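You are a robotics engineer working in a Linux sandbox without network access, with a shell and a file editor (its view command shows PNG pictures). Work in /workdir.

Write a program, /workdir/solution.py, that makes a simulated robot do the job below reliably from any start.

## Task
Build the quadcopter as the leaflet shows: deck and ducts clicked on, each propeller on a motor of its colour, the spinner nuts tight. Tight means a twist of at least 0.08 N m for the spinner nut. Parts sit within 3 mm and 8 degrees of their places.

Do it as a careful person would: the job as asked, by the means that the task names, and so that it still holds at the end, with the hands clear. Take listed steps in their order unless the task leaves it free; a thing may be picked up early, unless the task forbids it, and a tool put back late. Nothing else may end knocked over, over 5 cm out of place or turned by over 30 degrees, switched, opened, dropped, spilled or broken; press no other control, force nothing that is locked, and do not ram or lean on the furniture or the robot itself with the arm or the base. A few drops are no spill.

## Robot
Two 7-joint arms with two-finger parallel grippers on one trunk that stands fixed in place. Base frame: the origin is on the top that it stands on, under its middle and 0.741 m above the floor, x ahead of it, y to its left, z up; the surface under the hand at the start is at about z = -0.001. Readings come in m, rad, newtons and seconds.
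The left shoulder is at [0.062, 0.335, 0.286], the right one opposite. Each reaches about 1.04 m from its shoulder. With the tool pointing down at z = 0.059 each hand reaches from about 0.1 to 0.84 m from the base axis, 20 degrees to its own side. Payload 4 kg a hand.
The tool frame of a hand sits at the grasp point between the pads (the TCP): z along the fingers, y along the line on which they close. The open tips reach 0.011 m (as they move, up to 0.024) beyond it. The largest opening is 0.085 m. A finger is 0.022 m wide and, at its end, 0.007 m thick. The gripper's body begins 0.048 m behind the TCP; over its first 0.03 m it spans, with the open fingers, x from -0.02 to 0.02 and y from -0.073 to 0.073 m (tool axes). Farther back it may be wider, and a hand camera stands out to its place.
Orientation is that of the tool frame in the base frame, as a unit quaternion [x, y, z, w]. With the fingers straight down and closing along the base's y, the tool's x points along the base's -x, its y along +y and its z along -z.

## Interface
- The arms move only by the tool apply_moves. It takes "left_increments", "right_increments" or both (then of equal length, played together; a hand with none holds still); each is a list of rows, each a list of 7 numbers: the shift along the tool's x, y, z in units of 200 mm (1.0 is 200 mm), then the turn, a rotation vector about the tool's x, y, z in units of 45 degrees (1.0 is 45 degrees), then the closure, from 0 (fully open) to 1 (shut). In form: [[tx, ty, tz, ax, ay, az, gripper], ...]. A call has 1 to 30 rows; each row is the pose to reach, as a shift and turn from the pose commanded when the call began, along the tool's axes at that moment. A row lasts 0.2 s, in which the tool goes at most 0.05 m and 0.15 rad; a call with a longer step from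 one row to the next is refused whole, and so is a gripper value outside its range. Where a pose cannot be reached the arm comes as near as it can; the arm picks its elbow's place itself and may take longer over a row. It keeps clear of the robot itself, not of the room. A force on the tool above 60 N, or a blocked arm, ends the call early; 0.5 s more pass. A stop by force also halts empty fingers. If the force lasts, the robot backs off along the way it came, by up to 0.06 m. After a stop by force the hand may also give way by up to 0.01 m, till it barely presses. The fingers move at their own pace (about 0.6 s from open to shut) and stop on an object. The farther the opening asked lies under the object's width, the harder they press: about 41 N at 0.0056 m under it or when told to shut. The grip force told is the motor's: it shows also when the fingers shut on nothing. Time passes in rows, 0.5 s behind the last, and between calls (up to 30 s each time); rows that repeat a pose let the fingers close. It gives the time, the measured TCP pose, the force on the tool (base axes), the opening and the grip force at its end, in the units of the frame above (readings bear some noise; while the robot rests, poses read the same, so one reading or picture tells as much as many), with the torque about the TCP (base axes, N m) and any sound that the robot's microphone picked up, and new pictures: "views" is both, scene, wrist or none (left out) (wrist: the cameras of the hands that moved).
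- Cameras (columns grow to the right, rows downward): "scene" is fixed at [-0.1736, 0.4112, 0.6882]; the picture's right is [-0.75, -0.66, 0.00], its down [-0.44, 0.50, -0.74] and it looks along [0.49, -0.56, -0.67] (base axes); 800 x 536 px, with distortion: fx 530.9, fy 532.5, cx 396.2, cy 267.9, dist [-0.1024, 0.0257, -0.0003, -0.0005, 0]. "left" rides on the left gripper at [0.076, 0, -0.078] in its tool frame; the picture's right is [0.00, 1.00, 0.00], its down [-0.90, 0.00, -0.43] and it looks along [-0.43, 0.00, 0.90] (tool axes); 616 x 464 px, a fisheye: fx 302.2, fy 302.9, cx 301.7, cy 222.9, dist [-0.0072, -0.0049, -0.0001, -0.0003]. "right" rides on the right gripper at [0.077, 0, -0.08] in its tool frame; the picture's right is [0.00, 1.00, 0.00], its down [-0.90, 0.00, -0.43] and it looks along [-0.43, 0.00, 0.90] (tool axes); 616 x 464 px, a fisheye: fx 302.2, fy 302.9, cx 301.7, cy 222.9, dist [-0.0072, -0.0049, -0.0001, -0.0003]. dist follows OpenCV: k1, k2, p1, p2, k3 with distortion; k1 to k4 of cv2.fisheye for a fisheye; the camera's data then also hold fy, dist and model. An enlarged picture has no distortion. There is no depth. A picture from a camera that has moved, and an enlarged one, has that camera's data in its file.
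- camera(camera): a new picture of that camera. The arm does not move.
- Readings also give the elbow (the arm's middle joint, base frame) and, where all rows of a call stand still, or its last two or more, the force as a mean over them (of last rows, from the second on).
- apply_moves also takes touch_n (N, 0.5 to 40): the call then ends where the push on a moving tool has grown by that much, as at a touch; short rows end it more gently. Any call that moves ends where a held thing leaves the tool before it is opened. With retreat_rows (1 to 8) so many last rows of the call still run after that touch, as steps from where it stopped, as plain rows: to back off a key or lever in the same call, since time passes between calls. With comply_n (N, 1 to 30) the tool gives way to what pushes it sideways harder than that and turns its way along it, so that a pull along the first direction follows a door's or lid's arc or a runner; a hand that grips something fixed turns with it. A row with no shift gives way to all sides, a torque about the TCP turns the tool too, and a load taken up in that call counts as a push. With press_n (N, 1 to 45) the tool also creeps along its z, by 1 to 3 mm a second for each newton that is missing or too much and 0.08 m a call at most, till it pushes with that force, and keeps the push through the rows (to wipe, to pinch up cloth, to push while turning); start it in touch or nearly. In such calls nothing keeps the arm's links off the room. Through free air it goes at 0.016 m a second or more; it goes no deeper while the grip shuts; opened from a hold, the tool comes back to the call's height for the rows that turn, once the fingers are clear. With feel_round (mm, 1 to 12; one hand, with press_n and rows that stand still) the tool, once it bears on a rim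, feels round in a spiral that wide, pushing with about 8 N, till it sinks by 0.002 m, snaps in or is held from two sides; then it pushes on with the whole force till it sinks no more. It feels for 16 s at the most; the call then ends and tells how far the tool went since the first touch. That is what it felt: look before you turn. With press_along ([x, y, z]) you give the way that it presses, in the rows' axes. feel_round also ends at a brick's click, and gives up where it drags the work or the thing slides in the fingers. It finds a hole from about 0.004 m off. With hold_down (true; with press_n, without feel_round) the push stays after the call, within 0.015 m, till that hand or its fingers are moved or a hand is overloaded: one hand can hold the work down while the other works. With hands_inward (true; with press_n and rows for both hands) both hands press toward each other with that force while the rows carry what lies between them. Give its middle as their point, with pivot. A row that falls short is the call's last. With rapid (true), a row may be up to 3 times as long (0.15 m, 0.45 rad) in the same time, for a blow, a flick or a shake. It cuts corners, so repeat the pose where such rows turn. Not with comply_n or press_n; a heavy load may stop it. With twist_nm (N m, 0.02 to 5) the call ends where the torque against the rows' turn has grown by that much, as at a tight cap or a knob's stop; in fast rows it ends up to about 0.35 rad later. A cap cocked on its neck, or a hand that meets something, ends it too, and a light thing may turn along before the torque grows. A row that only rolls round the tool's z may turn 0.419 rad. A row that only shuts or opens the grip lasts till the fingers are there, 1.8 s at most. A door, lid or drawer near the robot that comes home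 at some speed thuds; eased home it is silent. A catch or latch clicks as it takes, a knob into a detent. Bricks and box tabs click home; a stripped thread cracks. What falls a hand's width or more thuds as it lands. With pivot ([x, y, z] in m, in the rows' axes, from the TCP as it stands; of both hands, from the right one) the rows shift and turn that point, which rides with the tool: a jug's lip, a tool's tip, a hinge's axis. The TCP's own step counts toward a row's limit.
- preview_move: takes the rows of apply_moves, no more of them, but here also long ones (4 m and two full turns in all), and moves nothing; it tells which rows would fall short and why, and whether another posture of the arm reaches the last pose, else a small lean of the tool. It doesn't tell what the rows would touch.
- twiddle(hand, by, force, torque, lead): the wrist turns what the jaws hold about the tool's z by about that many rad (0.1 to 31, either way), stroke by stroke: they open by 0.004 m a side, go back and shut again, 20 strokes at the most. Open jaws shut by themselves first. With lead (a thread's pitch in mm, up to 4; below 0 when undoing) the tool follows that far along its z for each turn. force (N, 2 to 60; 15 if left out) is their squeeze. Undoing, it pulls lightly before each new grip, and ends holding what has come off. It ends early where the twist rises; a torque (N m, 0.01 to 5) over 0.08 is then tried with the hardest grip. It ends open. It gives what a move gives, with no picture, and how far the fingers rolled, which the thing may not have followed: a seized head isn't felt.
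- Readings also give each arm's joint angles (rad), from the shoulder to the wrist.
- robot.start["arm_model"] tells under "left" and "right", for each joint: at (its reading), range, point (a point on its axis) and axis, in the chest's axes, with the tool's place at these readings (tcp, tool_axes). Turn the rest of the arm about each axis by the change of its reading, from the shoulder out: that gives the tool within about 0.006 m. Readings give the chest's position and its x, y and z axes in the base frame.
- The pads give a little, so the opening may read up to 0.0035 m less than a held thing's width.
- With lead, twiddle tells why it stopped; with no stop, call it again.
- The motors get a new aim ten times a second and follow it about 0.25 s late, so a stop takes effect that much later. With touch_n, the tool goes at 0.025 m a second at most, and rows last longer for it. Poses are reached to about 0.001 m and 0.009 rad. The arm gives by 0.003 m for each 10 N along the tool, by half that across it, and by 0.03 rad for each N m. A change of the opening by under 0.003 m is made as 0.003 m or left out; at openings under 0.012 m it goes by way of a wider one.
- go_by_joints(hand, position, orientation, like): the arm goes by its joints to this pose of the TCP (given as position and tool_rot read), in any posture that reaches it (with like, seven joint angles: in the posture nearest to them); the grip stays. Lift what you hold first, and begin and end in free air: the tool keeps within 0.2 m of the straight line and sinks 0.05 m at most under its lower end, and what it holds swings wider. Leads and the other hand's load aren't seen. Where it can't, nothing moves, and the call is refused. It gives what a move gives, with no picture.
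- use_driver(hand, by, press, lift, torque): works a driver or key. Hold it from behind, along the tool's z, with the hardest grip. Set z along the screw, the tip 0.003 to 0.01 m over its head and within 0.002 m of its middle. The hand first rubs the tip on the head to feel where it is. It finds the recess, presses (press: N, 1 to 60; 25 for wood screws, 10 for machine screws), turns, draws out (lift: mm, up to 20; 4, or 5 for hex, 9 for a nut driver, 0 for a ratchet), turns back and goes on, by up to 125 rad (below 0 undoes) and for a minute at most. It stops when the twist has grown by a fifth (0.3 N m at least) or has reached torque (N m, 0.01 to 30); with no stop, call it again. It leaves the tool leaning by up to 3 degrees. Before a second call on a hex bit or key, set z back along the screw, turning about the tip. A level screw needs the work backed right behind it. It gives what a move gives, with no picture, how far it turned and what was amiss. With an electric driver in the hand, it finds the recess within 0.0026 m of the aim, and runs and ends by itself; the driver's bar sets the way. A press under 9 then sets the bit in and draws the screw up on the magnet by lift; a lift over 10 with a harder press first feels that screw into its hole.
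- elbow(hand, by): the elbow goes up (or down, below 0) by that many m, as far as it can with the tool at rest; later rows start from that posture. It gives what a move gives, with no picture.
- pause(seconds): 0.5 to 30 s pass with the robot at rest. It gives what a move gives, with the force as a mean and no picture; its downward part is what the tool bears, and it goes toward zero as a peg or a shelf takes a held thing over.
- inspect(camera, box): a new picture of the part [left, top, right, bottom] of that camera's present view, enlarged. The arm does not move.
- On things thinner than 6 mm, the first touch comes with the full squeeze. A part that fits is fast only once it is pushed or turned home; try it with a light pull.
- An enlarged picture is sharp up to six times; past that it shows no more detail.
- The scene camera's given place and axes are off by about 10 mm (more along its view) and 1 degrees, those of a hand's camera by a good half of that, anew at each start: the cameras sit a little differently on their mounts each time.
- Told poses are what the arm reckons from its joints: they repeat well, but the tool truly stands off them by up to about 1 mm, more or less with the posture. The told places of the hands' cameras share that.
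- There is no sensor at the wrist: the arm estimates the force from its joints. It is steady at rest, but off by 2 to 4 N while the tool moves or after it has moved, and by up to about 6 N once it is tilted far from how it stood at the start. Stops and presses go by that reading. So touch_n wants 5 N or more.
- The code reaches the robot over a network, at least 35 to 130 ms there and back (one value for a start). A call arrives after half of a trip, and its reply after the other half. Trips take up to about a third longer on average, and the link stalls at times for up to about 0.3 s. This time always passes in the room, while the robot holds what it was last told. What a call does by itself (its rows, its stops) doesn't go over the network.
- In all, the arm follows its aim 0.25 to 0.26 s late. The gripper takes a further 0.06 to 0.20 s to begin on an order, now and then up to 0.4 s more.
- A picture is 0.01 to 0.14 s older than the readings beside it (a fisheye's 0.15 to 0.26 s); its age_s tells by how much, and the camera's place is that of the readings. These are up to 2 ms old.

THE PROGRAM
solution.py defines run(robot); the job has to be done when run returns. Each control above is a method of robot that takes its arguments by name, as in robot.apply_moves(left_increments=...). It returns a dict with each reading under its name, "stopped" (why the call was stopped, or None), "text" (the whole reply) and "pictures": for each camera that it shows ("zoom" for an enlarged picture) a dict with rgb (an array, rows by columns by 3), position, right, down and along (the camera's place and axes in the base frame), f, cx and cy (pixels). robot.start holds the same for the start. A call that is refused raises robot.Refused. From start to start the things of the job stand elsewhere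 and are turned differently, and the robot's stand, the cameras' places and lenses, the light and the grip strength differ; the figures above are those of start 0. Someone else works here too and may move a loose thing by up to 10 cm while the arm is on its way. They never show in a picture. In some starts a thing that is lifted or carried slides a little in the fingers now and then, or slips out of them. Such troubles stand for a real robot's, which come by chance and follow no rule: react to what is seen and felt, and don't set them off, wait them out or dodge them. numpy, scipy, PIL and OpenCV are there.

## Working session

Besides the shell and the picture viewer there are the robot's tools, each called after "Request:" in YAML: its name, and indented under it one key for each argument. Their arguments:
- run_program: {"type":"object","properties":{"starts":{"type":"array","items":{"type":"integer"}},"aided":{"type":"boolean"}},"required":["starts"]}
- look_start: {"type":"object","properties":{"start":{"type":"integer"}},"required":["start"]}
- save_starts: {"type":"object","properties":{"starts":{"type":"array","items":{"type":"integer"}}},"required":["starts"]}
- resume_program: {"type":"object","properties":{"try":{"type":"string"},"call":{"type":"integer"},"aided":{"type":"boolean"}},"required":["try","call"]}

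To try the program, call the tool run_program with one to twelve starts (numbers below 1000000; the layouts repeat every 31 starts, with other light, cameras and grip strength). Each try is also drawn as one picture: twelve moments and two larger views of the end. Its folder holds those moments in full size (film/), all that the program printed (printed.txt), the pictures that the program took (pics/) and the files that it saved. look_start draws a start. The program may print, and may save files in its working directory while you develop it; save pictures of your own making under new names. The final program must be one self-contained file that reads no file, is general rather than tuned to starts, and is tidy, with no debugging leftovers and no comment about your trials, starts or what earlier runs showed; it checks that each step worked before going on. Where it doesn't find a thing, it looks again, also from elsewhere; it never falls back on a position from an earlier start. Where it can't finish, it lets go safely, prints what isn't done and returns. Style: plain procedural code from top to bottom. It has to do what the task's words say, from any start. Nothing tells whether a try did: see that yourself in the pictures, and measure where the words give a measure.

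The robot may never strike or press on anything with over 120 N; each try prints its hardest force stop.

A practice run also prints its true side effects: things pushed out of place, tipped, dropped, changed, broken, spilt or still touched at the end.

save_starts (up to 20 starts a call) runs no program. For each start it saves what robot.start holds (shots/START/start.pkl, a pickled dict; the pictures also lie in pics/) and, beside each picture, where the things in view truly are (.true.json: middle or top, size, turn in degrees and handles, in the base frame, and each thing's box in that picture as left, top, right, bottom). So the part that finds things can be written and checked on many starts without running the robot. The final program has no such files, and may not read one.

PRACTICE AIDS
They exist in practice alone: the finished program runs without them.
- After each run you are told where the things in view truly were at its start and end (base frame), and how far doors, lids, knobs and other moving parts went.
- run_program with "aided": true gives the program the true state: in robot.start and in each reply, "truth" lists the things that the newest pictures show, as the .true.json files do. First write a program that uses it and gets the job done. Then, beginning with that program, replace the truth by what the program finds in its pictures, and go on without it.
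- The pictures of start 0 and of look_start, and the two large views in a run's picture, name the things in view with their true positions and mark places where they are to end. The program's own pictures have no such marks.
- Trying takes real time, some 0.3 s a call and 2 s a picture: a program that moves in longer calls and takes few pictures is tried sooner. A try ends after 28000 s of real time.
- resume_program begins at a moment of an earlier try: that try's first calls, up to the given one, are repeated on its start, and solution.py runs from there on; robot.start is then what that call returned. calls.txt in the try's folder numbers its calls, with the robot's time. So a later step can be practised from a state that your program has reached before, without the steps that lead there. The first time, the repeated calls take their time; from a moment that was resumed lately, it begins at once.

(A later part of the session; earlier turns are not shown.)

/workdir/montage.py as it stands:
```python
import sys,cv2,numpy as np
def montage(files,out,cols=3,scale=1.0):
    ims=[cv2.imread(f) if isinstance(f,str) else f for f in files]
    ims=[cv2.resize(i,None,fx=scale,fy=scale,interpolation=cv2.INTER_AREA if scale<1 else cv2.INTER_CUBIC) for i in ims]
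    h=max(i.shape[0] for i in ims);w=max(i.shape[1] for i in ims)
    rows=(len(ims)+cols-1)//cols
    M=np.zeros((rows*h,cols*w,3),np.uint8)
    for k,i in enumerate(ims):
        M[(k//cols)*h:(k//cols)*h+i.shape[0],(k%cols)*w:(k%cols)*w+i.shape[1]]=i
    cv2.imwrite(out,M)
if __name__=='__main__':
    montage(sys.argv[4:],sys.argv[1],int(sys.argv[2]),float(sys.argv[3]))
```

```bash
cd /workdir && cat src/j_main.py dry.py dryall.sh worlds.txt dev/dbg.py dev/t11.py
```

```text
# ---------------------------------------------------------------- building

def put_away(hand):
    """Frees a hand: what it holds goes back on the table, and what has slipped out is noted as lost."""
    arm = world["arms"][hand]
    for _ in range(2):
        if arm["load"] and holding(hand):
            thing, held = arm["load"]
            glide(hand, shift(0, 0, 25) @ tool_pose(hand), step=6)
            rest = min(KINDS[thing["kind"]]["rests"], key=lambda rest: angle_between(rest[2, :3], thing["source"][2, :3]) + rest[2, 3] / 99)
            way = {"hand": hand, "tool": inverse(held), "width": arm["width"], "slack": 0.0, "cost": 0.0}
            plan = None if thing["kind"] == "frame" else plan_shift(thing, rest, bool, [way])
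            set_down(hand, plan["target"] if plan else thing["source"])
    if arm["load"] and holding(hand):
        glide(hand, shift(0, 0, arm["table"] - middle_of(arm["load"][0])[2]) @ tool_pose(hand), step=4, touch_n=6)
    if arm["load"]:
        let_go(hand, "lost", back=45 * holding(hand))


def relocate(thing, plan):
    """Takes a part to another place on the table."""
    if plan is None:
        return False
    done = take_hold(thing, plan) and lift(plan["hand"]) and set_down(plan["hand"], plan["target"])
    put_away(plan["hand"])
    thing["moves"] += done
    return done


def clear_away(thing):
    return relocate(thing, plan_handier(thing, can_stand_up))


def settle_frame(away=0):
    """Sees to it that the frame stands where all its seats can be worked on; False while that is not yet so."""
    frame = things_of("frame")[0]
    world["site"] = frame["pose"]
    sites = building_sites(away)
    if sites[0] is frame["pose"]:
        return True
    ways = ways_to_pick(frame, frame["pose"], False)[:6]
    for site in sites[:40]:
        blockers = in_the_way("frame", site)
        plans = plan_setting(frame, ways, [site])
        if ways and (blockers or plans):
            world["site"] = site
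            clear_away(blockers[0]) if blockers else relocate(frame, plans[0])
            return False
    return True


def distance_over(thing, place):
    """A part's distance from a pose with which it is lined up; None if it is not."""
    distance, angle = gap(thing["pose"], place)
    if KINDS[thing["kind"]]["symmetry"] > 4:
        angle = angle_between(thing["pose"][:3, 2], Z)
    return distance if np.linalg.norm((thing["pose"] - place)[:2, 3]) < 2.5 and angle < 6 * DEG else None


def check_seat(hand, thing, seat):
    """Measures a part that has been let go on the frame: its distance from its seat, or None if it is not over it."""
    frame, model = things_of("frame")[0], KINDS[thing["kind"]]["model"]
    if not keep_to_frame(hand):
        return None
    thing["pose"] = place = frame["pose"] @ seat
    spread = (0.3, 0.3, 2, 0.3, 0.3, 5) if thing["kind"] == "nut" else (1, 1, 1 if KINDS[thing["kind"]]["press"] else 0.1, 2, 2, 5)
    starts = [shift(0, 0, z) @ place for z in np.arange(0, 2 * KINDS[thing["kind"]]["proud"] + 0.1, 3)]
    found = best_fit(model, starts, portrait(hand, model, place, 8), spread, others=neighbours(thing, place[:3, 3]),
                     reaches=(2, 1.5, 0.9, 0.55, 0.35))
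    if agrees(found):
        thing["pose"] = found["pose"]
    elif not sight(hand, thing, 10):
        thing["state"] = "lost"
        return None
    return distance_over(thing, place)


def make_fast(hand, thing, seat):
    """Lets go of a part in its seat, presses it home or screws it down where that is asked, and checks it."""
    name, frame = thing["kind"], things_of("frame")[0]
    fast = tighten(hand) if name == "nut" else world["snapped"] or not KINDS[name]["press"]
    grasp = inverse(frame["pose"]) @ tool_pose(hand)
    let_go(hand, "loose")
    for _ in range(4):
        distance = check_seat(hand, thing, seat)
        if distance is None or fast and distance < 2.2:
            return distance is not None
        if name == "nut":
            fast = arrive(hand, frame["pose"] @ grasp, 3) and tighten(hand)
            grasp = inverse(frame["pose"]) @ tool_pose(hand)
            glide(hand, shift(0, 0, 45) @ tool_pose(hand), step=6)
        elif KINDS[name]["press"]:
            hand, fast = press_home(name, seat), world["snapped"] or KINDS[name]["press"][2] is not CLICK
            if hand is None:
                break
    return False


def seat_under(thing, seat):
    """The seat, turned as the part is, if the part already lies in it and only has to be made fast; else None."""
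    facts, frame = KINDS[thing["kind"]], things_of("frame")[0]
    for k in range(facts["symmetry"]):
        target = seat @ turn(Z * 2 * PI * k / facts["symmetry"])
        distance = distance_over(thing, frame["pose"] @ target)
        if distance is not None and distance < 2 * facts["proud"] + 2:
            return target
    return None


def mount(thing, plan):
    """Picks a part up, sets it into its seat and makes it fast."""
    hand, frame = plan["hand"], things_of("frame")[0]
    if not take_hold(thing, plan):
        return False
    seat, world["snapped"] = seat_under(thing, plan["target"]), thing["snapped"]
    for _ in range(3 if seat is None and lift(hand) else 0):
        if holding(hand) and insert(hand, shift(0, 0, KINDS[thing["kind"]]["proud"]) @ plan["target"]):
            seat = plan["target"]
            break
        if holding(hand):
            look_round(frame)
    if seat is not None and make_fast(hand, thing, seat):
        thing.update(state="seated", on_frame=seat, pose=frame["pose"] @ seat)
    thing["snapped"] = world["snapped"]
    put_away(hand)
    return thing["state"] == "seated"


def make_room(parts):
    """Clears the way to parts that no hand or camera can get at.

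    First the finger tips may go right up to the leaflet's foot, then the leaflet is slid aside, then the neighbours are moved.
    """
    if not world["leeway"] and any(on_map(world["room"]["leaflets"], place_of(thing)[None])[0] < 40 for thing in parts):
        world["leeway"] = 15
        return True
    depths = [middle_of(thing) @ world["room"]["axes"][:, 0] for thing in parts]
    if world["slot"] is None and max(depths, default=0) > world["room"]["back"] - LEAFLET - 20 and slide_leaflet():
        return True
    world["taken"] += [(place_of(thing), 130) for thing in parts]
    near = [(distance_to(model_of(other["kind"]), other["pose"], place_of(thing)[None])[0] + 70 * (other["kind"] == "frame"), other)
            for thing in parts for other in things_of(None, "loose") if other is not thing and other["moves"] < 4]
    return any(distance < 125 and (not settle_frame(220) if other["kind"] == "frame" else clear_away(other))
               for distance, other in sorted(near, key=lambda entry: entry[0]))


def advance(jobs):
    """Does the next thing that brings one of a step's jobs on; a job that is done leaves the list."""
    if things_of(None, "lost"):
        find_lost()
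    frame = things_of("frame")[0]
    if frame["state"] == "lost" or not settle_frame():
        return
    jobs.sort(key=lambda job: (1, 0, 2)[min(2, len(in_the_way(job[0], frame["pose"] @ job[1])))])
    name, seat = jobs[0]
    jobs.append(jobs.pop(0))
    blockers = in_the_way(name, frame["pose"] @ seat)
    parts = [thing for thing in blockers if thing["kind"] == name][:1] or things_of(name, "loose")
    for thing in blockers:
        if not any(thing is part for part in parts):
            plan = plan_handier(thing, can_stand_up)
            if plan or any(thing is other for other in in_the_way(name, frame["pose"] @ seat, 3)):
                relocate(thing, plan) if plan else make_room([thing])
                return
    plans = [(thing, plan_seating(thing, seat)) for thing in parts]
    plans = sorted((entry for entry in plans if entry[1]), key=lambda entry: entry[1]["cost"])
    if plans:
        if mount(*plans[0]):
            jobs.pop()
            world["taken"].clear()
        return
    for thing in sorted(parts, key=lambda thing: len(thing["failures"]) - can_stand_up(thing)):
        plan = plan_handier(thing, lambda moved: plan_seating(moved, seat))
        if plan:
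            if relocate(thing, plan):
                jobs.insert(0, jobs.pop())
            elif len(thing["failures"]) % 3 == 2 and thing["state"] == "loose":
                make_room([thing])
            return
    if not make_room(parts + [thing for thing in things_of(name, "lost") if thing["pose"] is not None and has_fallen(name, place_of(thing))]):
        for thing in parts:
            thing["state"] = "lost"


def build(steps):
    """Works through the leaflet's steps; what is done is struck from them."""
    survey()
    for jobs in steps if any(arm["calibrated"] for arm in world["arms"].values()) else ():
        for _ in range(12 + 8 * len(jobs)):
            if jobs:
                advance(jobs)
        if jobs:
            break


def run(robot):
    set_up(robot)
    steps = [list(step) for step in STEPS]
    try:
        build(steps)
    except robot.Refused as refusal:
        print(f"The robot refused a call: {refusal}")
    for hand in sorted(HANDS, key=lambda hand: world["arms"][hand]["parked"]):
        put_away(hand)
        park(hand)
    missing = [KINDS[name]["title"] for jobs in steps for name, _ in jobs]
    print("Not fitted: " + ", ".join(missing) + "." if missing else "The quadcopter is built.")
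exec(open('/workdir/off.py').read())
V='-v' in sys.argv
def setj(hand,j):
    t=forward(hand,j)[0][0]; R=world['readings']
    R[hand+'_joint angles']=list(j); R[hand+'_position']=t[:3,3]/1000; R[hand+'_tool_rot']=Rotation.from_matrix(t[:3,:3]).as_quat()
    world['arms'][hand]['aim']=t
    c,r=arm_balls(hand,j,opening_of(hand)); d=(room_distance(c[0,:-12])-r[:-12])
    st=[]; f=sys._getframe()
    while f: st.append(f.f_code.co_name); f=f.f_back
    if 'slide_leaflet' not in st:
        S['wall']=min(S['wall'],d.min())
        if d.min()<0: print('   WALL %.0f'%d.min(),r[d.argmin()],c[0,d.argmin()].round(),st[2:6])
def swing(hand,joints,pose=None):
    S['t']+=0.8+np.abs(joints-joints_of(hand)).max()/0.35; setj(hand,joints); return True
def send(hand,poses,**o):
    j=joints_of(hand); arm=world['arms'][hand]; S['t']+=0.6+0.2*len(poses)
    for pose in poses[::-3][::-1]:
        for _ in range(4):
            tool, points, axes = (v[0] for v in forward(hand, j))
            e = np.r_[(pose[:3, 3] - tool[:3, 3]) / 1000, rotvec_of(pose @ inverse(tool))]
            J = np.hstack([np.cross(axes, tool[:3, 3] - points) / 1000, axes]).T
            j=j+J.T@np.linalg.solve(J@J.T+1e-6*np.eye(6),e)
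    world['readings'][hand+'_opening']=(arm['width']-1 if arm['load'] else 85.5*(1-arm['closure']))/1000
    setj(hand,j); world['snapped']=world['snapped'] or 'press_n' in o
    return {'stopped':None}
sight=still_there=lambda *a:True
sight_load=lambda *a:True
holding=lambda hand:bool(world['arms'][hand]['load'])
def tighten(hand): S['t']+=150; return True
def check_seat(hand,thing,seat): thing['pose']=things_of('frame')[0]['pose']@seat; return 0.
survey=lambda:None
meets_body=lambda *a:False
def find_lost():
    for t in things_of(None,"lost"):
        if t["pose"] is not None: t["state"]="loose"
look_round=lambda t:None
def take_stock(hand):
    S['log'].append('s:SLIDE'); R=world['room']; L=R['leaflets']==0; side=CELLS@R['axes'][:,1]
    R['leaflets']=ndimage.distance_transform_edt(~((L|ndimage.shift(L,SLIDE/CELL*R['axes'][:2,1],order=0))&(side>world['slot'])),(0.87*CELL,CELL))
def wrapf(n):
    f=globals()[n]
    def g(*a,**k):
        t=time.time(); src=ps(a[0]['pose']) if isinstance(a[0],dict) else ''; r=f(*a,**k)
        if n=='travel':
            if not r: pickle.dump((world,a),open('tmp/route_%s_%d.pkl'%(S['dir'].split('start')[-1],min(3,S['log'].count('!travel'))),'wb')); S['log'].append('!travel'); V and print('   travel FAILED',a[0],ps(a[1]))
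        elif a[1] is not None:
            S['log'].append(('' if n=='mount' else n[0]+':')+a[0]['kind'][:4]+('~' if a[1]['slack'] else '.')+a[1]['hand'][0]+('' if r else '!'))
            V and print(n,a[0]['kind'],a[1]['hand'],src,'->',ps(a[1]['target']),'hold',ps(a[1]['tool']),r)
        return r
    globals()[n]=g
for n in ('mount','relocate','travel','shove'):
    if n in globals(): wrapf(n)
def load(d):
    world.clear(); world.update(pickle.load(open(f'{d}/world.pkl','rb'))); world.setdefault('taken',[]); world.setdefault('foreign',np.False_); world['slot']=None; world['leeway']=0; world['falls']=[]; world['dice']=np.random.default_rng(0); S['dir']=d
    for k in ('inside','leaflets','clutter'):
        if world['room'][k].shape[0]==300: world['room'][k]=np.pad(world['room'][k],((40,0),(10,0)),mode='edge')[:330,:440]
    for t in world['things']: t.setdefault('faint',False); t.setdefault('snapped',False); t.setdefault('moves',0)
    for a in world['arms'].values(): a.setdefault('met',[])
    world['fixtures']=[(stand_model(),HERE)]+[f[:2] for f in world['fixtures'][1:]]
    if len(world['fixtures'])>1:
        R=world['room']; cl=(R['clutter']==0)&~(distance_to(*world['fixtures'][1][:2],CELLS.reshape(-1,3)).reshape(CELLS.shape[:2])<40); R['clutter']=CELL*ndimage.distance_transform_edt(~cl)
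    S.update(t=0,wall=1e3,log=[])
S={}
if __name__=='__main__':
  for d in [a for a in sys.argv[1:] if a[0]!='-']:
    load(d); t=time.time(); lost=[t_['kind'] for t_ in things_of(None,'lost')]
    missing=[]; idle=0
    for jobs in [list(s) for s in STEPS]:
        for _ in range(12+8*len(jobs)):
            n=len(S['log'])
            if jobs: advance(jobs)
            idle=idle+1 if len(S['log'])==n else 0
            if idle>len(jobs) or sum('!' in l for l in S['log'][-8:])==8: break
        find_lost()
        if jobs: pickle.dump((world,jobs),open('tmp/stuck_%s_%s.pkl'%(d.split('start')[-1],jobs[0][0]),'wb'))
        missing+=[(j,[t_['pose'][:2,3].round().tolist() for t_ in things_of(j,'loose')]) for j in {j[0] for j in jobs}]
    print(d[-8:],'LOST' if lost else '',lost or '','MISSING' if missing else 'ok',missing or '','cpu %d robot %d wall %.0f'%(time.time()-t,S['t'],S['wall']),' '.join(l for l in S['log'] if V or ':' in l and 'r:nut' not in l or '!' in l),'nut moves',sum('r:nut' in l for l in S['log']),flush=True)
export OMP_NUM_THREADS=1 OPENBLAS_NUM_THREADS=1; cd /workdir; cat worlds.txt | xargs -P2 -n1 timeout 400 python3 dry.py 2>&1
runs/024_start0
runs/024_start1
runs/025_start2
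runs/024_start3
runs/024_start4
runs/017_start5
runs/025_start6
runs/017_start7
runs/025_start8
runs/025_start9
runs/020_start10
runs/020_start11
runs/020_start12
runs/025_start13
runs/025_start14
runs/020_start15
runs/020_start16
runs/020_start17
runs/020_start18
runs/025_start19
runs/025_start20
runs/036_start21
runs/036_start22
runs/036_start23
runs/036_start24
runs/036_start26
runs/036_start27
runs/036_start28
runs/036_start29
runs/036_start30
tmp/w_start25
import time as _time, pickle as _pickle, traceback as _tb
np.set_printoptions(suppress=True, precision=2, linewidth=170)
_D = dict(n=0, depth=0, calls=0, truth=[], t0=_time.time(), last=None)
_NAMES = {'orange propeller': 'orange', 'small camera': 'camera', 'quadcopter frame': 'frame', 'spinner nut': 'nut', 'flight battery': 'battery',
          'flight board': 'board', 'propeller duct': 'duct', 'battery deck': 'deck', 'green propeller': 'green'}
def _p(*a):
    with open('log.txt', 'a') as f: f.write('  ' * _D['depth'] + ' '.join(str(x) for x in a) + '\n')
def _ps(p): return f"{p[:3,3]} yaw {(yaw_of(p) if abs(p[2,0])<0.8 else np.arctan2(p[1,2],p[0,2]))/DEG:.1f} tilt {np.degrees(np.arccos(np.clip(p[2,2],-1,1))):.1f}"
def _fmt(a):
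    if isinstance(a, np.ndarray): return _ps(a) if a.shape == (4, 4) else str(a)[:80]
    if isinstance(a, dict):
        if 'kind' in a and 'pose' in a: return f"<{a['kind']} {a.get('state')} {_fmt(a['pose'])}>"
        if 'hand' in a and 'cost' in a: return f"<plan {a['hand']} w{a['width']} o{a.get('opening')} cost {a['cost']:.2f} hold {_ps(a['tool'])} target {_ps(a['target']) if 'target' in a else ''}>"
        return '{..}'
    if callable(a): return 'fn'
    return str(a)[:80]
def _overlay(v, items, text=''):
    im = (255 * (v['rgb'][:, :, ::-1] / 255.) ** 0.7).astype(np.uint8).copy()
    for m, p, o in items:
        P, N = contours(m, p, v, o)
        for u in project(v, P): cv2.circle(im, (int(u[0] * 8), int(u[1] * 8)), 9, (255, 0, 255), -1, cv2.LINE_AA, 3)
    cv2.putText(im, text, (5, 20), 0, 0.6, (0, 0, 0), 3); cv2.putText(im, text, (5, 20), 0, 0.6, (255, 255, 255), 1)
    return im
_fit = fit
def fit(model, pose, views, spread, axes=HERE, others=(), **k):
    r = _fit(model, pose, views, spread, axes, others, **k); r['_dbg'] = (model, views, others, pose); return r
_agrees = agrees
def agrees(found, *a, **k):
    ok = _agrees(found, *a, **k)
    if '_dbg' in found and found is not _D['last']:
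        _D['last'] = found; _D['n'] += 1
        model, views, others, first = found['_dbg']
        name = next((n for n in KINDS if KINDS[n]['model'] is model), 'frame+')
        text = f"{_D['n']} {name} e{found['edges']:.2f} c{found['colours']:.2f} {'ok' if ok else 'NO'}"
        _p('fit', text, _ps(found['pose']), 'moved', found['pose'][:3, 3] - first[:3, 3])
        cv2.imwrite(f"f{_D['n']:03d}.jpg", _overlay(views, [(model, found['pose'], others)], text), [1, 85])
    return ok
def _wrap(name):
    f = globals()[name]
    def g(*a, **k):
        t = _time.time()
        _p(f"> {name}", *[_fmt(x) for x in a], *[f"{n}={_fmt(x)}" for n, x in k.items()], f"[call {_D['calls']} t {world['readings'].get('time_s')}]")
        _D['depth'] += 1
        try: r = f(*a, **k)
        finally: _D['depth'] -= 1
        extra = ''
        if name == 'sight_load' and r: extra = 'held ' + _ps(world['arms'][a[0]]['load'][1])
        _p(f"< {name}", _fmt(r), extra, f"({_time.time()-t:.1f}s)")
        return r
    globals()[name] = g
for _n in 'calibrate take_hold lift set_down insert plan_seating plan_shift sight_load let_go travel adopt press_home tighten check_seat survey find look_round fit_part clear_away steady_frame'.split():
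    if _n in globals(): _wrap(_n)
class _Robot:
    def __init__(s, r): s.r = r; s.start = r.start; s.Refused = r.Refused
    def __getattr__(s, n):
        def g(**k):
            try: r = getattr(s.r, n)(**k)
            except s.Refused as e: _p('REFUSED', n, e, *([joints_of(k['hand']), np.array(k['like']), 1000 * np.array(k['position'])] if 'like' in k else [])); raise
            _D['calls'] += 1
            if r.get('truth'): _D['truth'] = r['truth']
            extra = [l for l in r['text'].split('\n') if l and not l.startswith(('time_s', 'left_', 'right_', 'chest', 'truth', 'left joints', 'right joints', 'stops so far', 'hardest press', 'head pan'))]
            opts = {a: b for a, b in k.items() if 'increments' not in a}
            if n not in ('inspect', 'camera') and (extra or r['stopped'] or (opts and n != 'go_by_joints')):
                h = k.get('hand') or ('left' if 'left_increments' in k else 'right')
                _p(f"#{_D['calls']} {n} {opts if n!='go_by_joints' else ''} pos", 1000 * np.array(r.get(h + '_position', [0])), 'F', r.get(h + '_wrist_force'), 'M', r.get(h + '_moment'), 'open', r.get(h + '_opening'), r.get(h + '_grasp_force'), 'STOP' if r['stopped'] else '', extra)
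            return r
        return g
def _save_world(name):
    for t in world['things']: t.pop('view', None)
    _pickle.dump({k: v for k, v in world.items() if k not in ('robot', 'views')}, open(name, 'wb'))
def _snap(hand, name, centre=None, radius=110):
    v = close_up(hand, middle_of(things_of('frame')[0]) if centre is None else centre, radius)
    cv2.imwrite(name + '.jpg', _overlay(v, [], name), [1, 88])
def _truth_pose(t, table=None):
    k = _NAMES[t['name']]; c = 1000 * np.array(t['centre']); foot = 1000 * t['foot_top_z'][0]
    p = shift(c[0], c[1], foot) @ turn(Z * t['yaw'] * DEG)
    if k == 'nut' and t['tilt'] > 45: p = p @ KINDS['nut']['rests'][0]
    if k == 'camera': p = p @ shift(0, 5.5, 0)
    return k, p
def _load_world(robot, path):
    world.clear(); world.update(_pickle.load(open(path, 'rb'))); world['robot'] = robot; world['views'] = []
    note(robot.start)
_D['zooms'] = []
_recognise = recognise
def recognise(view, thing, spot, *a, **k):
    t = _time.time(); r = _recognise(view, thing, spot, *a, **k); _p('recognise', view['hand'], thing['kind'], spot, k or '', r, f'{_time.time()-t:.1f}s')
    return r
for _n in 'look_at reconsider sweep mount relocate put_away find_lost building_sites'.split(): _wrap(_n)
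def _report():
    _p('TIME', world['readings'].get('time_s'), 'calls', _D['calls'], 'real', round(_time.time() - _D['t0']))
    for t in world['things']: _p('THING', t['kind'], t['state'], _ps(t['pose']) if t['pose'] is not None else '')
    for h, a in world['arms'].items(): _p('ARM', h, a['calibrated'], a['error'][:3, 3], 1000 * rotvec_of(a['error']), round(a['table'], 2))
    if world['room']: _p('ROOM', {k: round(float(v)) for k, v in world['room'].items() if np.ndim(v) == 0}, yaw_of(world['room']['axes']) / DEG)
def _map(name):
    R = world['room']; im = np.zeros((*CELLS.shape[:2], 3), np.uint8); best = np.full(CELLS.shape[:2], 1e9)
    for v in world['views']:
        d = np.where(v['seen'], np.linalg.norm((CELLS - v['pose'][:3, 3])[..., :2], axis=2), 1e9); m = d < best; best[m] = d[m]
        im[m] = sample(v['rgb'], v['pixels'])[m][:, ::-1]
    im = cv2.resize(im, None, fx=2, fy=2)
    def line(mask, col):
        cv2.drawContours(im, cv2.findContours(cv2.resize(mask.astype(np.uint8), None, fx=2, fy=2, interpolation=0), cv2.RETR_LIST, 1)[0], -1, col, 1)
    line(R['inside'], (255, 255, 0)); line(R['clutter'] == 0, (0, 0, 255))
    P = lambda p: tuple(int(x) for x in (2 * (p - CELLS[0, 0]) / CELL)[1::-1])
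    for t in things_of(None, 'loose', 'seated'): cv2.circle(im, P(middle_of(t)), int(KINDS[t['kind']]['radius'] / 2) + 2, (0, 255, 0), 1)
    for v in world['views']: cv2.drawMarker(im, P(v['pose'][:3, 3]), (255, 255, 255) if v['hand'] == 'right' else (255, 0, 255), 0, 8)
    im = im[::-1, ::-1][10:660, 20:].copy(); cv2.putText(im, name + ' ' + ' '.join(t['kind'] for t in things_of(None, 'lost')), (5, 20), 0, 0.6, (255, 255, 255), 1)
    cv2.imwrite(name + '.png', im); return im
_run = run
def run(robot):
    try: _run(_Robot(robot))
    except Exception: _p(_tb.format_exc()); raise
    finally:
        _report(); _map('map_end')
_survey = survey
def survey():
    _survey(); _report(); _map('map'); _save_world('world.pkl')
_advance = advance
def advance(jobs):
    _p('==== ADVANCE', [j[0] for j in jobs], 'call', _D['calls'])
    if world['falls']: _pickle.dump(dict(things=[{k: v for k, v in t.items() if k != 'view'} for t in world['things']], jobs=jobs, **{k: world.get(k) for k in 'readings falls taken site slot'.split()}), open(f"state{_D['calls']}.pkl", 'wb'))
    _advance(jobs)
_check_seat = check_seat
def check_seat(hand, thing, seat):
    r = _check_seat(hand, thing, seat)
    if _D['last']: _p('SEAT', thing['kind'], r, _ps(inverse(things_of('frame')[0]['pose'] @ seat) @ _D['last']['pose']))
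    return r
_swing = swing
def swing(hand, joints, pose=None):
    j, t, c = joints_of(hand), world['readings']['time_s'], _D['calls']
    t0 = world['robot'].r.pause(seconds=0.5)['time_s'] if _D.get('timing') else t
    r = _swing(hand, joints, pose)
    if _D['calls'] == c + 1 and (_D.get('timing') or np.abs(joints_of(hand) - joints).max() > 0.1):
        _p('SWING', hand, 'delta', joints - j, 'max %.2f' % np.abs(joints - j).max(), 'time %.1f' % (world['readings']['time_s'] - t0), 'joint err %.3f' % np.abs(joints_of(hand) - joints).max(), 'pose err', '' if pose is None else np.round(gap(pose, tool_pose(hand)), 3))
    return r

_tighten = tighten
def tighten(hand):
    j = joints_of(hand); r = _tighten(hand); _p('TWIDDLE joints', j, '->', joints_of(hand)); return r
for _n in 'slide_leaflet make_room make_fast keep_to_frame'.split(): _wrap(_n)
def _resume(robot, run):
    _load_world(robot, f'/workdir/runs/{run}/world.pkl'); note(robot.start)
    for k in ('inside', 'leaflets', 'clutter'):
        if world['room'][k].shape[0] == 300: world['room'][k] = np.pad(world['room'][k], ((40, 0), (10, 0)), mode='edge')[:330, :440]
    for h, a in world['arms'].items():
        a.update(aim=tool_pose(h), samples=0, closure=1 - opening_of(h) / 85.5, parked=np.abs(joints_of(h) - a['home']).max() < 0.3, load=None)
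    world["site"] = things_of("frame")[0]["pose"]
def set_up(robot): _resume(robot, '036_start21')
def draw_map(): pass
```

```bash
cd /workdir && ls runs | tail -30 && grep -n "recognise.*True\|THING\|calibrate" runs/036_start25/log.txt | head -80; cat lg.sh; cat tmp/cstat.py
```

```text
032_start36
032_start39
032_start40
032_start44
032_start46
032_start50
033_start32
033_start34
033_start35
033_start36
033_start39
033_start41
033_start46
033_start50
034_start36
035_start50
036_start21
036_start22
036_start23
036_start24
036_start25
036_start26
036_start27
036_start28
036_start29
036_start30
036_start67
036_start81
037_start25
039_start21
16:      recognise right duct [ 202.57 -386.96   13.5 ]  True 0.7s
18:      recognise right duct [ 125.53 -216.37   13.5 ]  True 0.6s
20:      recognise right frame [ 151.41 -551.28   22.  ]  True 4.0s
22:      recognise right camera [158.2  -53.19  14.  ]  True 0.5s
28:      recognise right board [ -29.03 -617.29    7.  ]  True 0.2s
40:      recognise right deck [-137.42 -581.68    7.  ]  True 0.7s
42:      recognise right battery [  35.04 -681.48   14.  ]  True 1.1s
44:      recognise right orange [ 119.57 -708.55   20.25]  True 1.1s
46:      recognise right green [ 159.5  -720.32   20.25]  True 0.4s
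50:      recognise right green [ 200.19 -730.21   20.25]  True 0.5s
69:      recognise right duct [ -63.17 -437.7    13.5 ]  True 0.3s
71:      recognise right nut [  19.89 -377.98    8.15]  True 0.3s
79:      recognise right nut [ 112.55 -796.23    8.15]  True 0.7s
85:      recognise right orange [ 245.25 -748.51   20.25]  True 0.5s
87:      recognise right nut [ 337.07 -820.15    8.15]  True 0.4s
89:      recognise right nut [ 223.59 -858.29    8.15]  True 0.3s
103:      recognise right duct [ 264.78 -242.88   13.5 ]  True 1.2s
125:  > calibrate right <duct loose [ -63.63 -438.93   -3.2 ] yaw 15.3 tilt 0.4> [call 77 t 119.2]
126:  < calibrate False  (0.0s)
127:  > calibrate right <duct loose [ 202.86 -385.37   -2.  ] yaw 72.1 tilt 0.4> [call 77 t 119.2]
128:  < calibrate False  (0.0s)
129:  > calibrate right <duct loose [ 266.2  -245.13   -2.33] yaw 40.7 tilt 0.5> [call 77 t 119.2]
130:  < calibrate False  (0.0s)
131:  > calibrate right <duct loose [ 126.95 -218.37   -3.33] yaw 55.4 tilt 0.5> [call 77 t 119.2]
132:  < calibrate False  (0.0s)
135:  > calibrate left <duct loose [ -63.63 -438.93   -3.2 ] yaw 15.3 tilt 0.4> [call 77 t 119.2]
136:  < calibrate False  (0.0s)
137:  > calibrate left <duct loose [ 202.86 -385.37   -2.  ] yaw 72.1 tilt 0.4> [call 77 t 119.2]
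138:  < calibrate False  (0.0s)
139:  > calibrate left <duct loose [ 126.95 -218.37   -3.33] yaw 55.4 tilt 0.5> [call 77 t 119.2]
140:  < calibrate False  (0.0s)
141:  > calibrate left <duct loose [ 266.2  -245.13   -2.33] yaw 40.7 tilt 0.5> [call 77 t 119.2]
142:  < calibrate False  (0.1s)
145:  > calibrate right <duct loose [ -63.63 -438.93   -3.2 ] yaw 15.3 tilt 0.4> [call 77 t 119.2]
146:  < calibrate False  (0.0s)
147:  > calibrate right <duct loose [ 202.86 -385.37   -2.  ] yaw 72.1 tilt 0.4> [call 77 t 119.2]
148:  < calibrate False  (0.0s)
149:  > calibrate right <duct loose [ 266.2  -245.13   -2.33] yaw 40.7 tilt 0.5> [call 77 t 119.2]
150:  < calibrate False  (0.1s)
151:  > calibrate right <duct loose [ 126.95 -218.37   -3.33] yaw 55.4 tilt 0.5> [call 77 t 119.2]
152:  < calibrate False  (0.0s)
155:  > calibrate left <duct loose [ -63.63 -438.93   -3.2 ] yaw 15.3 tilt 0.4> [call 77 t 119.2]
156:  < calibrate False  (0.0s)
157:  > calibrate left <duct loose [ 202.86 -385.37   -2.  ] yaw 72.1 tilt 0.4> [call 77 t 119.2]
158:  < calibrate False  (0.0s)
159:  > calibrate left <duct loose [ 126.95 -218.37   -3.33] yaw 55.4 tilt 0.5> [call 77 t 119.2]
160:  < calibrate False  (0.0s)
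161:  > calibrate left <duct loose [ 266.2  -245.13   -2.33] yaw 40.7 tilt 0.5> [call 77 t 119.2]
162:  < calibrate False  (0.1s)
167:THING duct loose [ 202.86 -385.37   -2.  ] yaw 72.1 tilt 0.4
168:THING duct loose [ 126.95 -218.37   -3.33] yaw 55.4 tilt 0.5
169:THING duct loose [ -63.63 -438.93   -3.2 ] yaw 15.3 tilt 0.4
170:THING duct loose [ 266.2  -245.13   -2.33] yaw 40.7 tilt 0.5
171:THING frame loose [ 166.18 -549.65   -0.78] yaw -113.8 tilt 0.6
172:THING camera loose [155.85 -53.51   1.18] yaw 74.5 tilt 0.3
173:THING board loose [ -31.65 -620.31   -1.19] yaw 50.3 tilt 0.7
174:THING deck loose [-146.94 -582.19    2.92] yaw 82.0 tilt 0.4
175:THING battery loose [  37.03 -680.09   -1.42] yaw 80.7 tilt 1.2
176:THING orange loose [ 119.37 -708.59   16.16] yaw 72.9 tilt 0.6
177:THING orange loose [ 244.8  -747.29   15.78] yaw 72.9 tilt 0.1
178:THING green loose [ 159.72 -721.44   15.54] yaw 72.9 tilt 0.6
179:THING green loose [ 199.96 -733.62   15.62] yaw 72.9 tilt 0.5
180:THING nut loose [  28.3  -376.29    4.3 ] yaw 142.9 tilt 90.0
181:THING nut loose [ 114.48 -788.99    4.87] yaw -94.1 tilt 89.7
182:THING nut loose [ 331.56 -813.97    4.69] yaw -57.4 tilt 90.3
183:THING nut loose [ 223.53 -850.47    6.49] yaw -92.6 tilt 90.2
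194:THING duct loose [ 202.86 -385.37   -2.  ] yaw 72.1 tilt 0.4
195:THING duct loose [ 126.95 -218.37   -3.33] yaw 55.4 tilt 0.5
196:THING duct loose [ -63.63 -438.93   -3.2 ] yaw 15.3 tilt 0.4
197:THING duct loose [ 266.2  -245.13   -2.33] yaw 40.7 tilt 0.5
198:THING frame loose [ 166.18 -549.65   -0.78] yaw -113.8 tilt 0.6
199:THING camera loose [155.85 -53.51   1.18] yaw 74.5 tilt 0.3
200:THING board loose [ -31.65 -620.31   -1.19] yaw 50.3 tilt 0.7
201:THING deck loose [-146.94 -582.19    2.92] yaw 82.0 tilt 0.4
202:THING battery loose [  37.03 -680.09   -1.42] yaw 80.7 tilt 1.2
203:THING orange loose [ 119.37 -708.59   16.16] yaw 72.9 tilt 0.6
204:THING orange loose [ 244.8  -747.29   15.78] yaw 72.9 tilt 0.1
205:THING green loose [ 159.72 -721.44   15.54] yaw 72.9 tilt 0.6
206:THING green loose [ 199.96 -733.62   15.62] yaw 72.9 tilt 0.5
207:THING nut loose [  28.3  -376.29    4.3 ] yaw 142.9 tilt 90.0
#!/bin/bash
# usage: lg.sh [run-dir-pattern]
d=$(ls -d /workdir/runs/*$1 | tail -1); echo $d
sed '/^Traceback/,/^$/{/^[A-Z]/!d}' $d/log.txt | grep -v "[<>] travel.*\(True\|call\)\|> plan_\|adopt\|go_by\|let_go\|> sight_load\|building_sites\|^ *\[\|plan_seating\|plan_shift <\|^THING\|> mount\|> relocate\|put_away\|> keep_to\|keep_to_frame True\|[<>] check_seat\|< look_\|< sweep\|< find_lost\|> make_fast\|> tighten" | sed 's/apply_moves //; s/M \[[^]]*\] //; s/; the commanded pose.*//; s/the force on the tool changed by as much as was asked/touch/; s/  */ /g'
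import glob,re,collections
import numpy as np
R=collections.defaultdict(list)
for f in sorted(glob.glob('runs/02[4-9]*/log.txt')+glob.glob('runs/03[16]*/log.txt')):
    L=open(f).read().split('< survey')[0].split('\n')
    for i,l in enumerate(L):
        m=re.match(r'\s*recognise (\w+) (\w+) .* (True|False)',l)
        n=re.match(r'\s*fit (\d+) (\w+) e([\d.]+) c([\d.]+) (\w+) \[(.*?)\]',L[i-1]) if m else None
        if n: R[m[2],m[3]].append((float(n[3]),float(n[4]),f[5:-8],n[1],[round(float(x)) for x in n[6].split()]))
for (k,ok),v in sorted(R.items()):
    if ok=='True':
        print(k,len(v),'low colour',sorted(v,key=lambda e:e[1])[:5]); print('    low edge',sorted(v)[:4])
    else: print(k,'rejected',len(v),sorted(v)[-4:])
```

View /workdir/runs/036_start25/map.png

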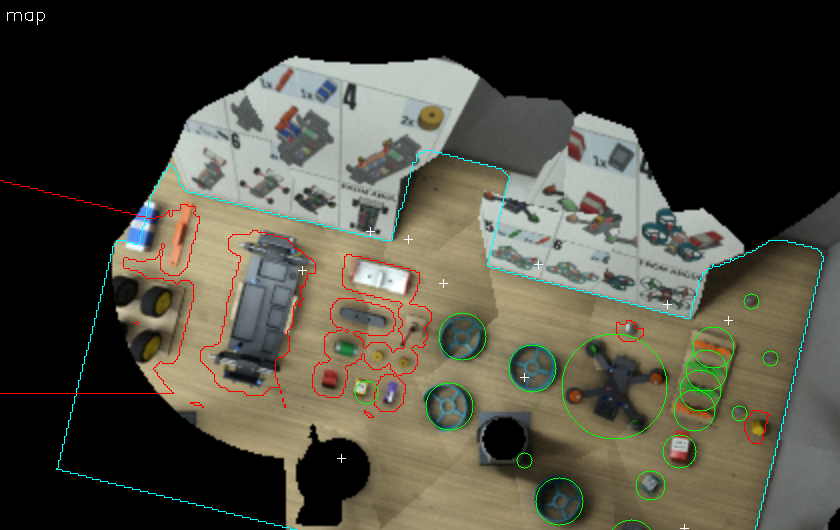

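```bash
cd /workdir && python3 tmp/cstat.py | grep -A1 "^camera\|^nut\|^battery"; sed -n 19,23p runs/036_start25/log.txt; sed -n 69,72p runs/036_start25/log.txt; grep -h -B1 "recognise.* camera.*True" runs/02[4-9]*/log.txt runs/03[16]*/log.txt | grep -o "e0\.[0-9]* c[01]\.[0-9]*" | sort | tr '\n' ';'
```

```text
battery rejected 2 [(0.37, 0.9, '026_start37', '5', [179, -479, 2]), (0.59, 0.99, '036_start28', '45', [541, -359, -2])]
battery 98 low colour [(0.83, 0.65, '036_start27', '33', [129, -131, -4]), (0.88, 0.66, '036_start27', '4', [137, -137, -1]), (0.86, 0.72, '026_start45', '6', [286, -141, 4]), (0.87, 0.72, '026_start45', '40', [290, -144, 0]), (0.92, 0.78, '025_start19', '5', [540, -406, -13])]
    low edge [(0.68, 0.94, '024_start1', '44', [435, -469, -10]), (0.69, 1.0, '024_start3', '35', [506, -286, -2]), (0.69, 1.0, '026_start34', '37', [507, -286, -8]), (0.7, 1.0, '024_start1', '34', [435, -470, -10])]
--
camera 100 low colour [(0.89, 0.43, '026_start64', '8', [508, -100, -5]), (0.92, 0.43, '036_start21', '12', [511, 3, -2]), (0.9, 0.44, '025_start13', '10', [374, 85, 2]), (0.93, 0.44, '026_start44', '10', [377, 76, 2]), (0.92, 0.44, '026_start44', '32', [379, 71, -10])]
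    low edge [(0.62, 1.0, '031_start48', '5', [91, -543, -10]), (0.68, 0.65, '036_start28', '43', [409, -177, -2]), (0.7, 0.66, '036_start28', '11', [400, -179, -7]), (0.7, 1.0, '025_start13', '44', [382, 70, 20])]
--
nut rejected 264 [(0.88, 1.0, '026_start31', '43', [518, -203, 4]), (0.94, 1.0, '026_start35', '43', [312, -699, 2]), (0.95, 0.98, '036_start81', '40', [455, -387, 4]), (0.99, 0.0, '026_start45', '10', [205, 30, 9])]
nut 522 low colour [(0.76, 0.41, '036_start28', '9', [158, -10, 10]), (0.74, 0.44, '036_start30', '8', [172, -6, 6]), (0.73, 0.44, '036_start30', '41', [171, -2, 4]), (0.72, 0.53, '031_start48', '27', [185, -349, 11]), (0.75, 0.6, '036_start28', '51', [171, -8, 11])]
    low edge [(0.64, 0.98, '036_start26', '57', [365, -84, -2]), (0.66, 1.0, '026_start37', '46', [542, -448, 0]), (0.66, 1.0, '031_start50', '10', [109, -387, 10]), (0.67, 0.75, '025_start9', '50', [291, -461, 0])]
      fit 3 frame e0.83 c0.97 ok [ 166.18 -549.65   -0.78] yaw -113.8 tilt 0.6 moved [-1.23 -2.37 -0.78]
      recognise right frame [ 151.41 -551.28   22.  ]  True 4.0s
      fit 4 camera e0.76 c0.51 ok [155.85 -53.51   1.18] yaw 74.5 tilt 0.3 moved [ 0.15 -1.57  1.18]
      recognise right camera [158.2  -53.19  14.  ]  True 0.5s
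      fit 5 board e0.36 c0.31 NO [ 256.72 -267.78   -1.11] yaw 130.6 tilt 0.3 moved [-0.28  0.34 -1.11]
      recognise right duct [ -63.17 -437.7    13.5 ]  True 0.3s
      fit 26 nut e0.75 c0.98 ok [  28.3  -376.29    4.3 ] yaw 142.9 tilt 90.0 moved [ 2.12  1.92 -3.85]
      recognise right nut [  19.89 -377.98    8.15]  True 0.3s
      fit 27 nut e0.50 c0.98 NO [  82.12 -375.83    7.46] yaw -30.8 tilt 89.7 moved [-0.52  0.58 -0.69]
e0.62 c1.00;e0.68 c0.65;e0.70 c0.66;e0.70 c0.77;e0.70 c1.00;e0.71 c0.96;e0.72 c0.96;e0.75 c0.91;e0.76 c0.51;e0.76 c0.83;e0.76 c0.83;e0.76 c0.96;e0.76 c0.98;e0.77 c0.69;e0.77 c0.91;e0.78 c0.69;e0.78 c0.91;e0.78 c0.92;e0.78 c0.96;e0.79 c0.91;e0.79 c0.96;e0.79 c0.96;e0.79 c0.96;e0.79 c0.96;e0.80 c0.93;e0.80 c0.96;e0.81 c0.69;e0.81 c0.84;e0.81 c0.94;e0.81 c0.96;e0.81 c0.96;e0.81 c0.97;e0.82 c0.83;e0.82 c0.84;e0.82 c0.91;e0.82 c0.95;e0.82 c0.95;e0.82 c0.96;e0.83 c0.87;e0.83 c0.93;e0.83 c0.95;e0.83 c0.96;e0.83 c0.96;e0.83 c0.96;e0.83 c0.97;e0.84 c0.69;e0.84 c0.73;e0.84 c0.80;e0.84 c0.80;e0.84 c0.87;e0.84 c0.92;e0.84 c0.94;e0.84 c0.96;e0.84 c0.96;e0.85 c0.75;e0.85 c0.91;e0.85 c0.91;e0.85 c0.91;e0.85 c0.95;e0.85 c0.96;e0.85 c0.96;e0.86 c0.61;e0.86 c0.76;e0.86 c0.81;e0.86 c0.91;e0.86 c0.96;e0.87 c0.72;e0.87 c0.77;e0.87 c0.91;e0.87 c0.97;e0.88 c0.44;e0.88 c0.49;e0.88 c0.49;e0.88 c0.77;e0.88 c0.77;e0.88 c0.92;e0.88 c0.94;e0.88 c0.96;e0.88 c0.98;e0.88 c0.99;e0.88 c1.00;e0.89 c0.43;e0.89 c0.51;e0.89 c0.91;e0.89 c0.99;e0.90 c0.44;e0.90 c0.57;e0.90 c0.93;e0.91 c0.51;e0.91 c0.91;e0.91 c0.96;e0.92 c0.43;e0.92 c0.44;e0.92 c0.59;e0.92 c0.94;e0.92 c0.99;e0.92 c1.00;e0.93 c0.44;e0.93 c0.44;e0.93 c0.57;e0.93 c0.59;e0.93 c0.96;e0.95 c0.93;e0.96 c0.92;e0.96 c0.93;e0.97 c0.91;
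```

```bash
cd /workdir && python3 montage.py tmp/m.png 3 0.7 runs/036_start25/f004.jpg runs/036_start28/f011.jpg runs/036_start21/f012.jpg runs/036_start25/f026.jpg runs/036_start28/f009.jpg runs/036_start30/f008.jpg
```

```text
(no output)
```

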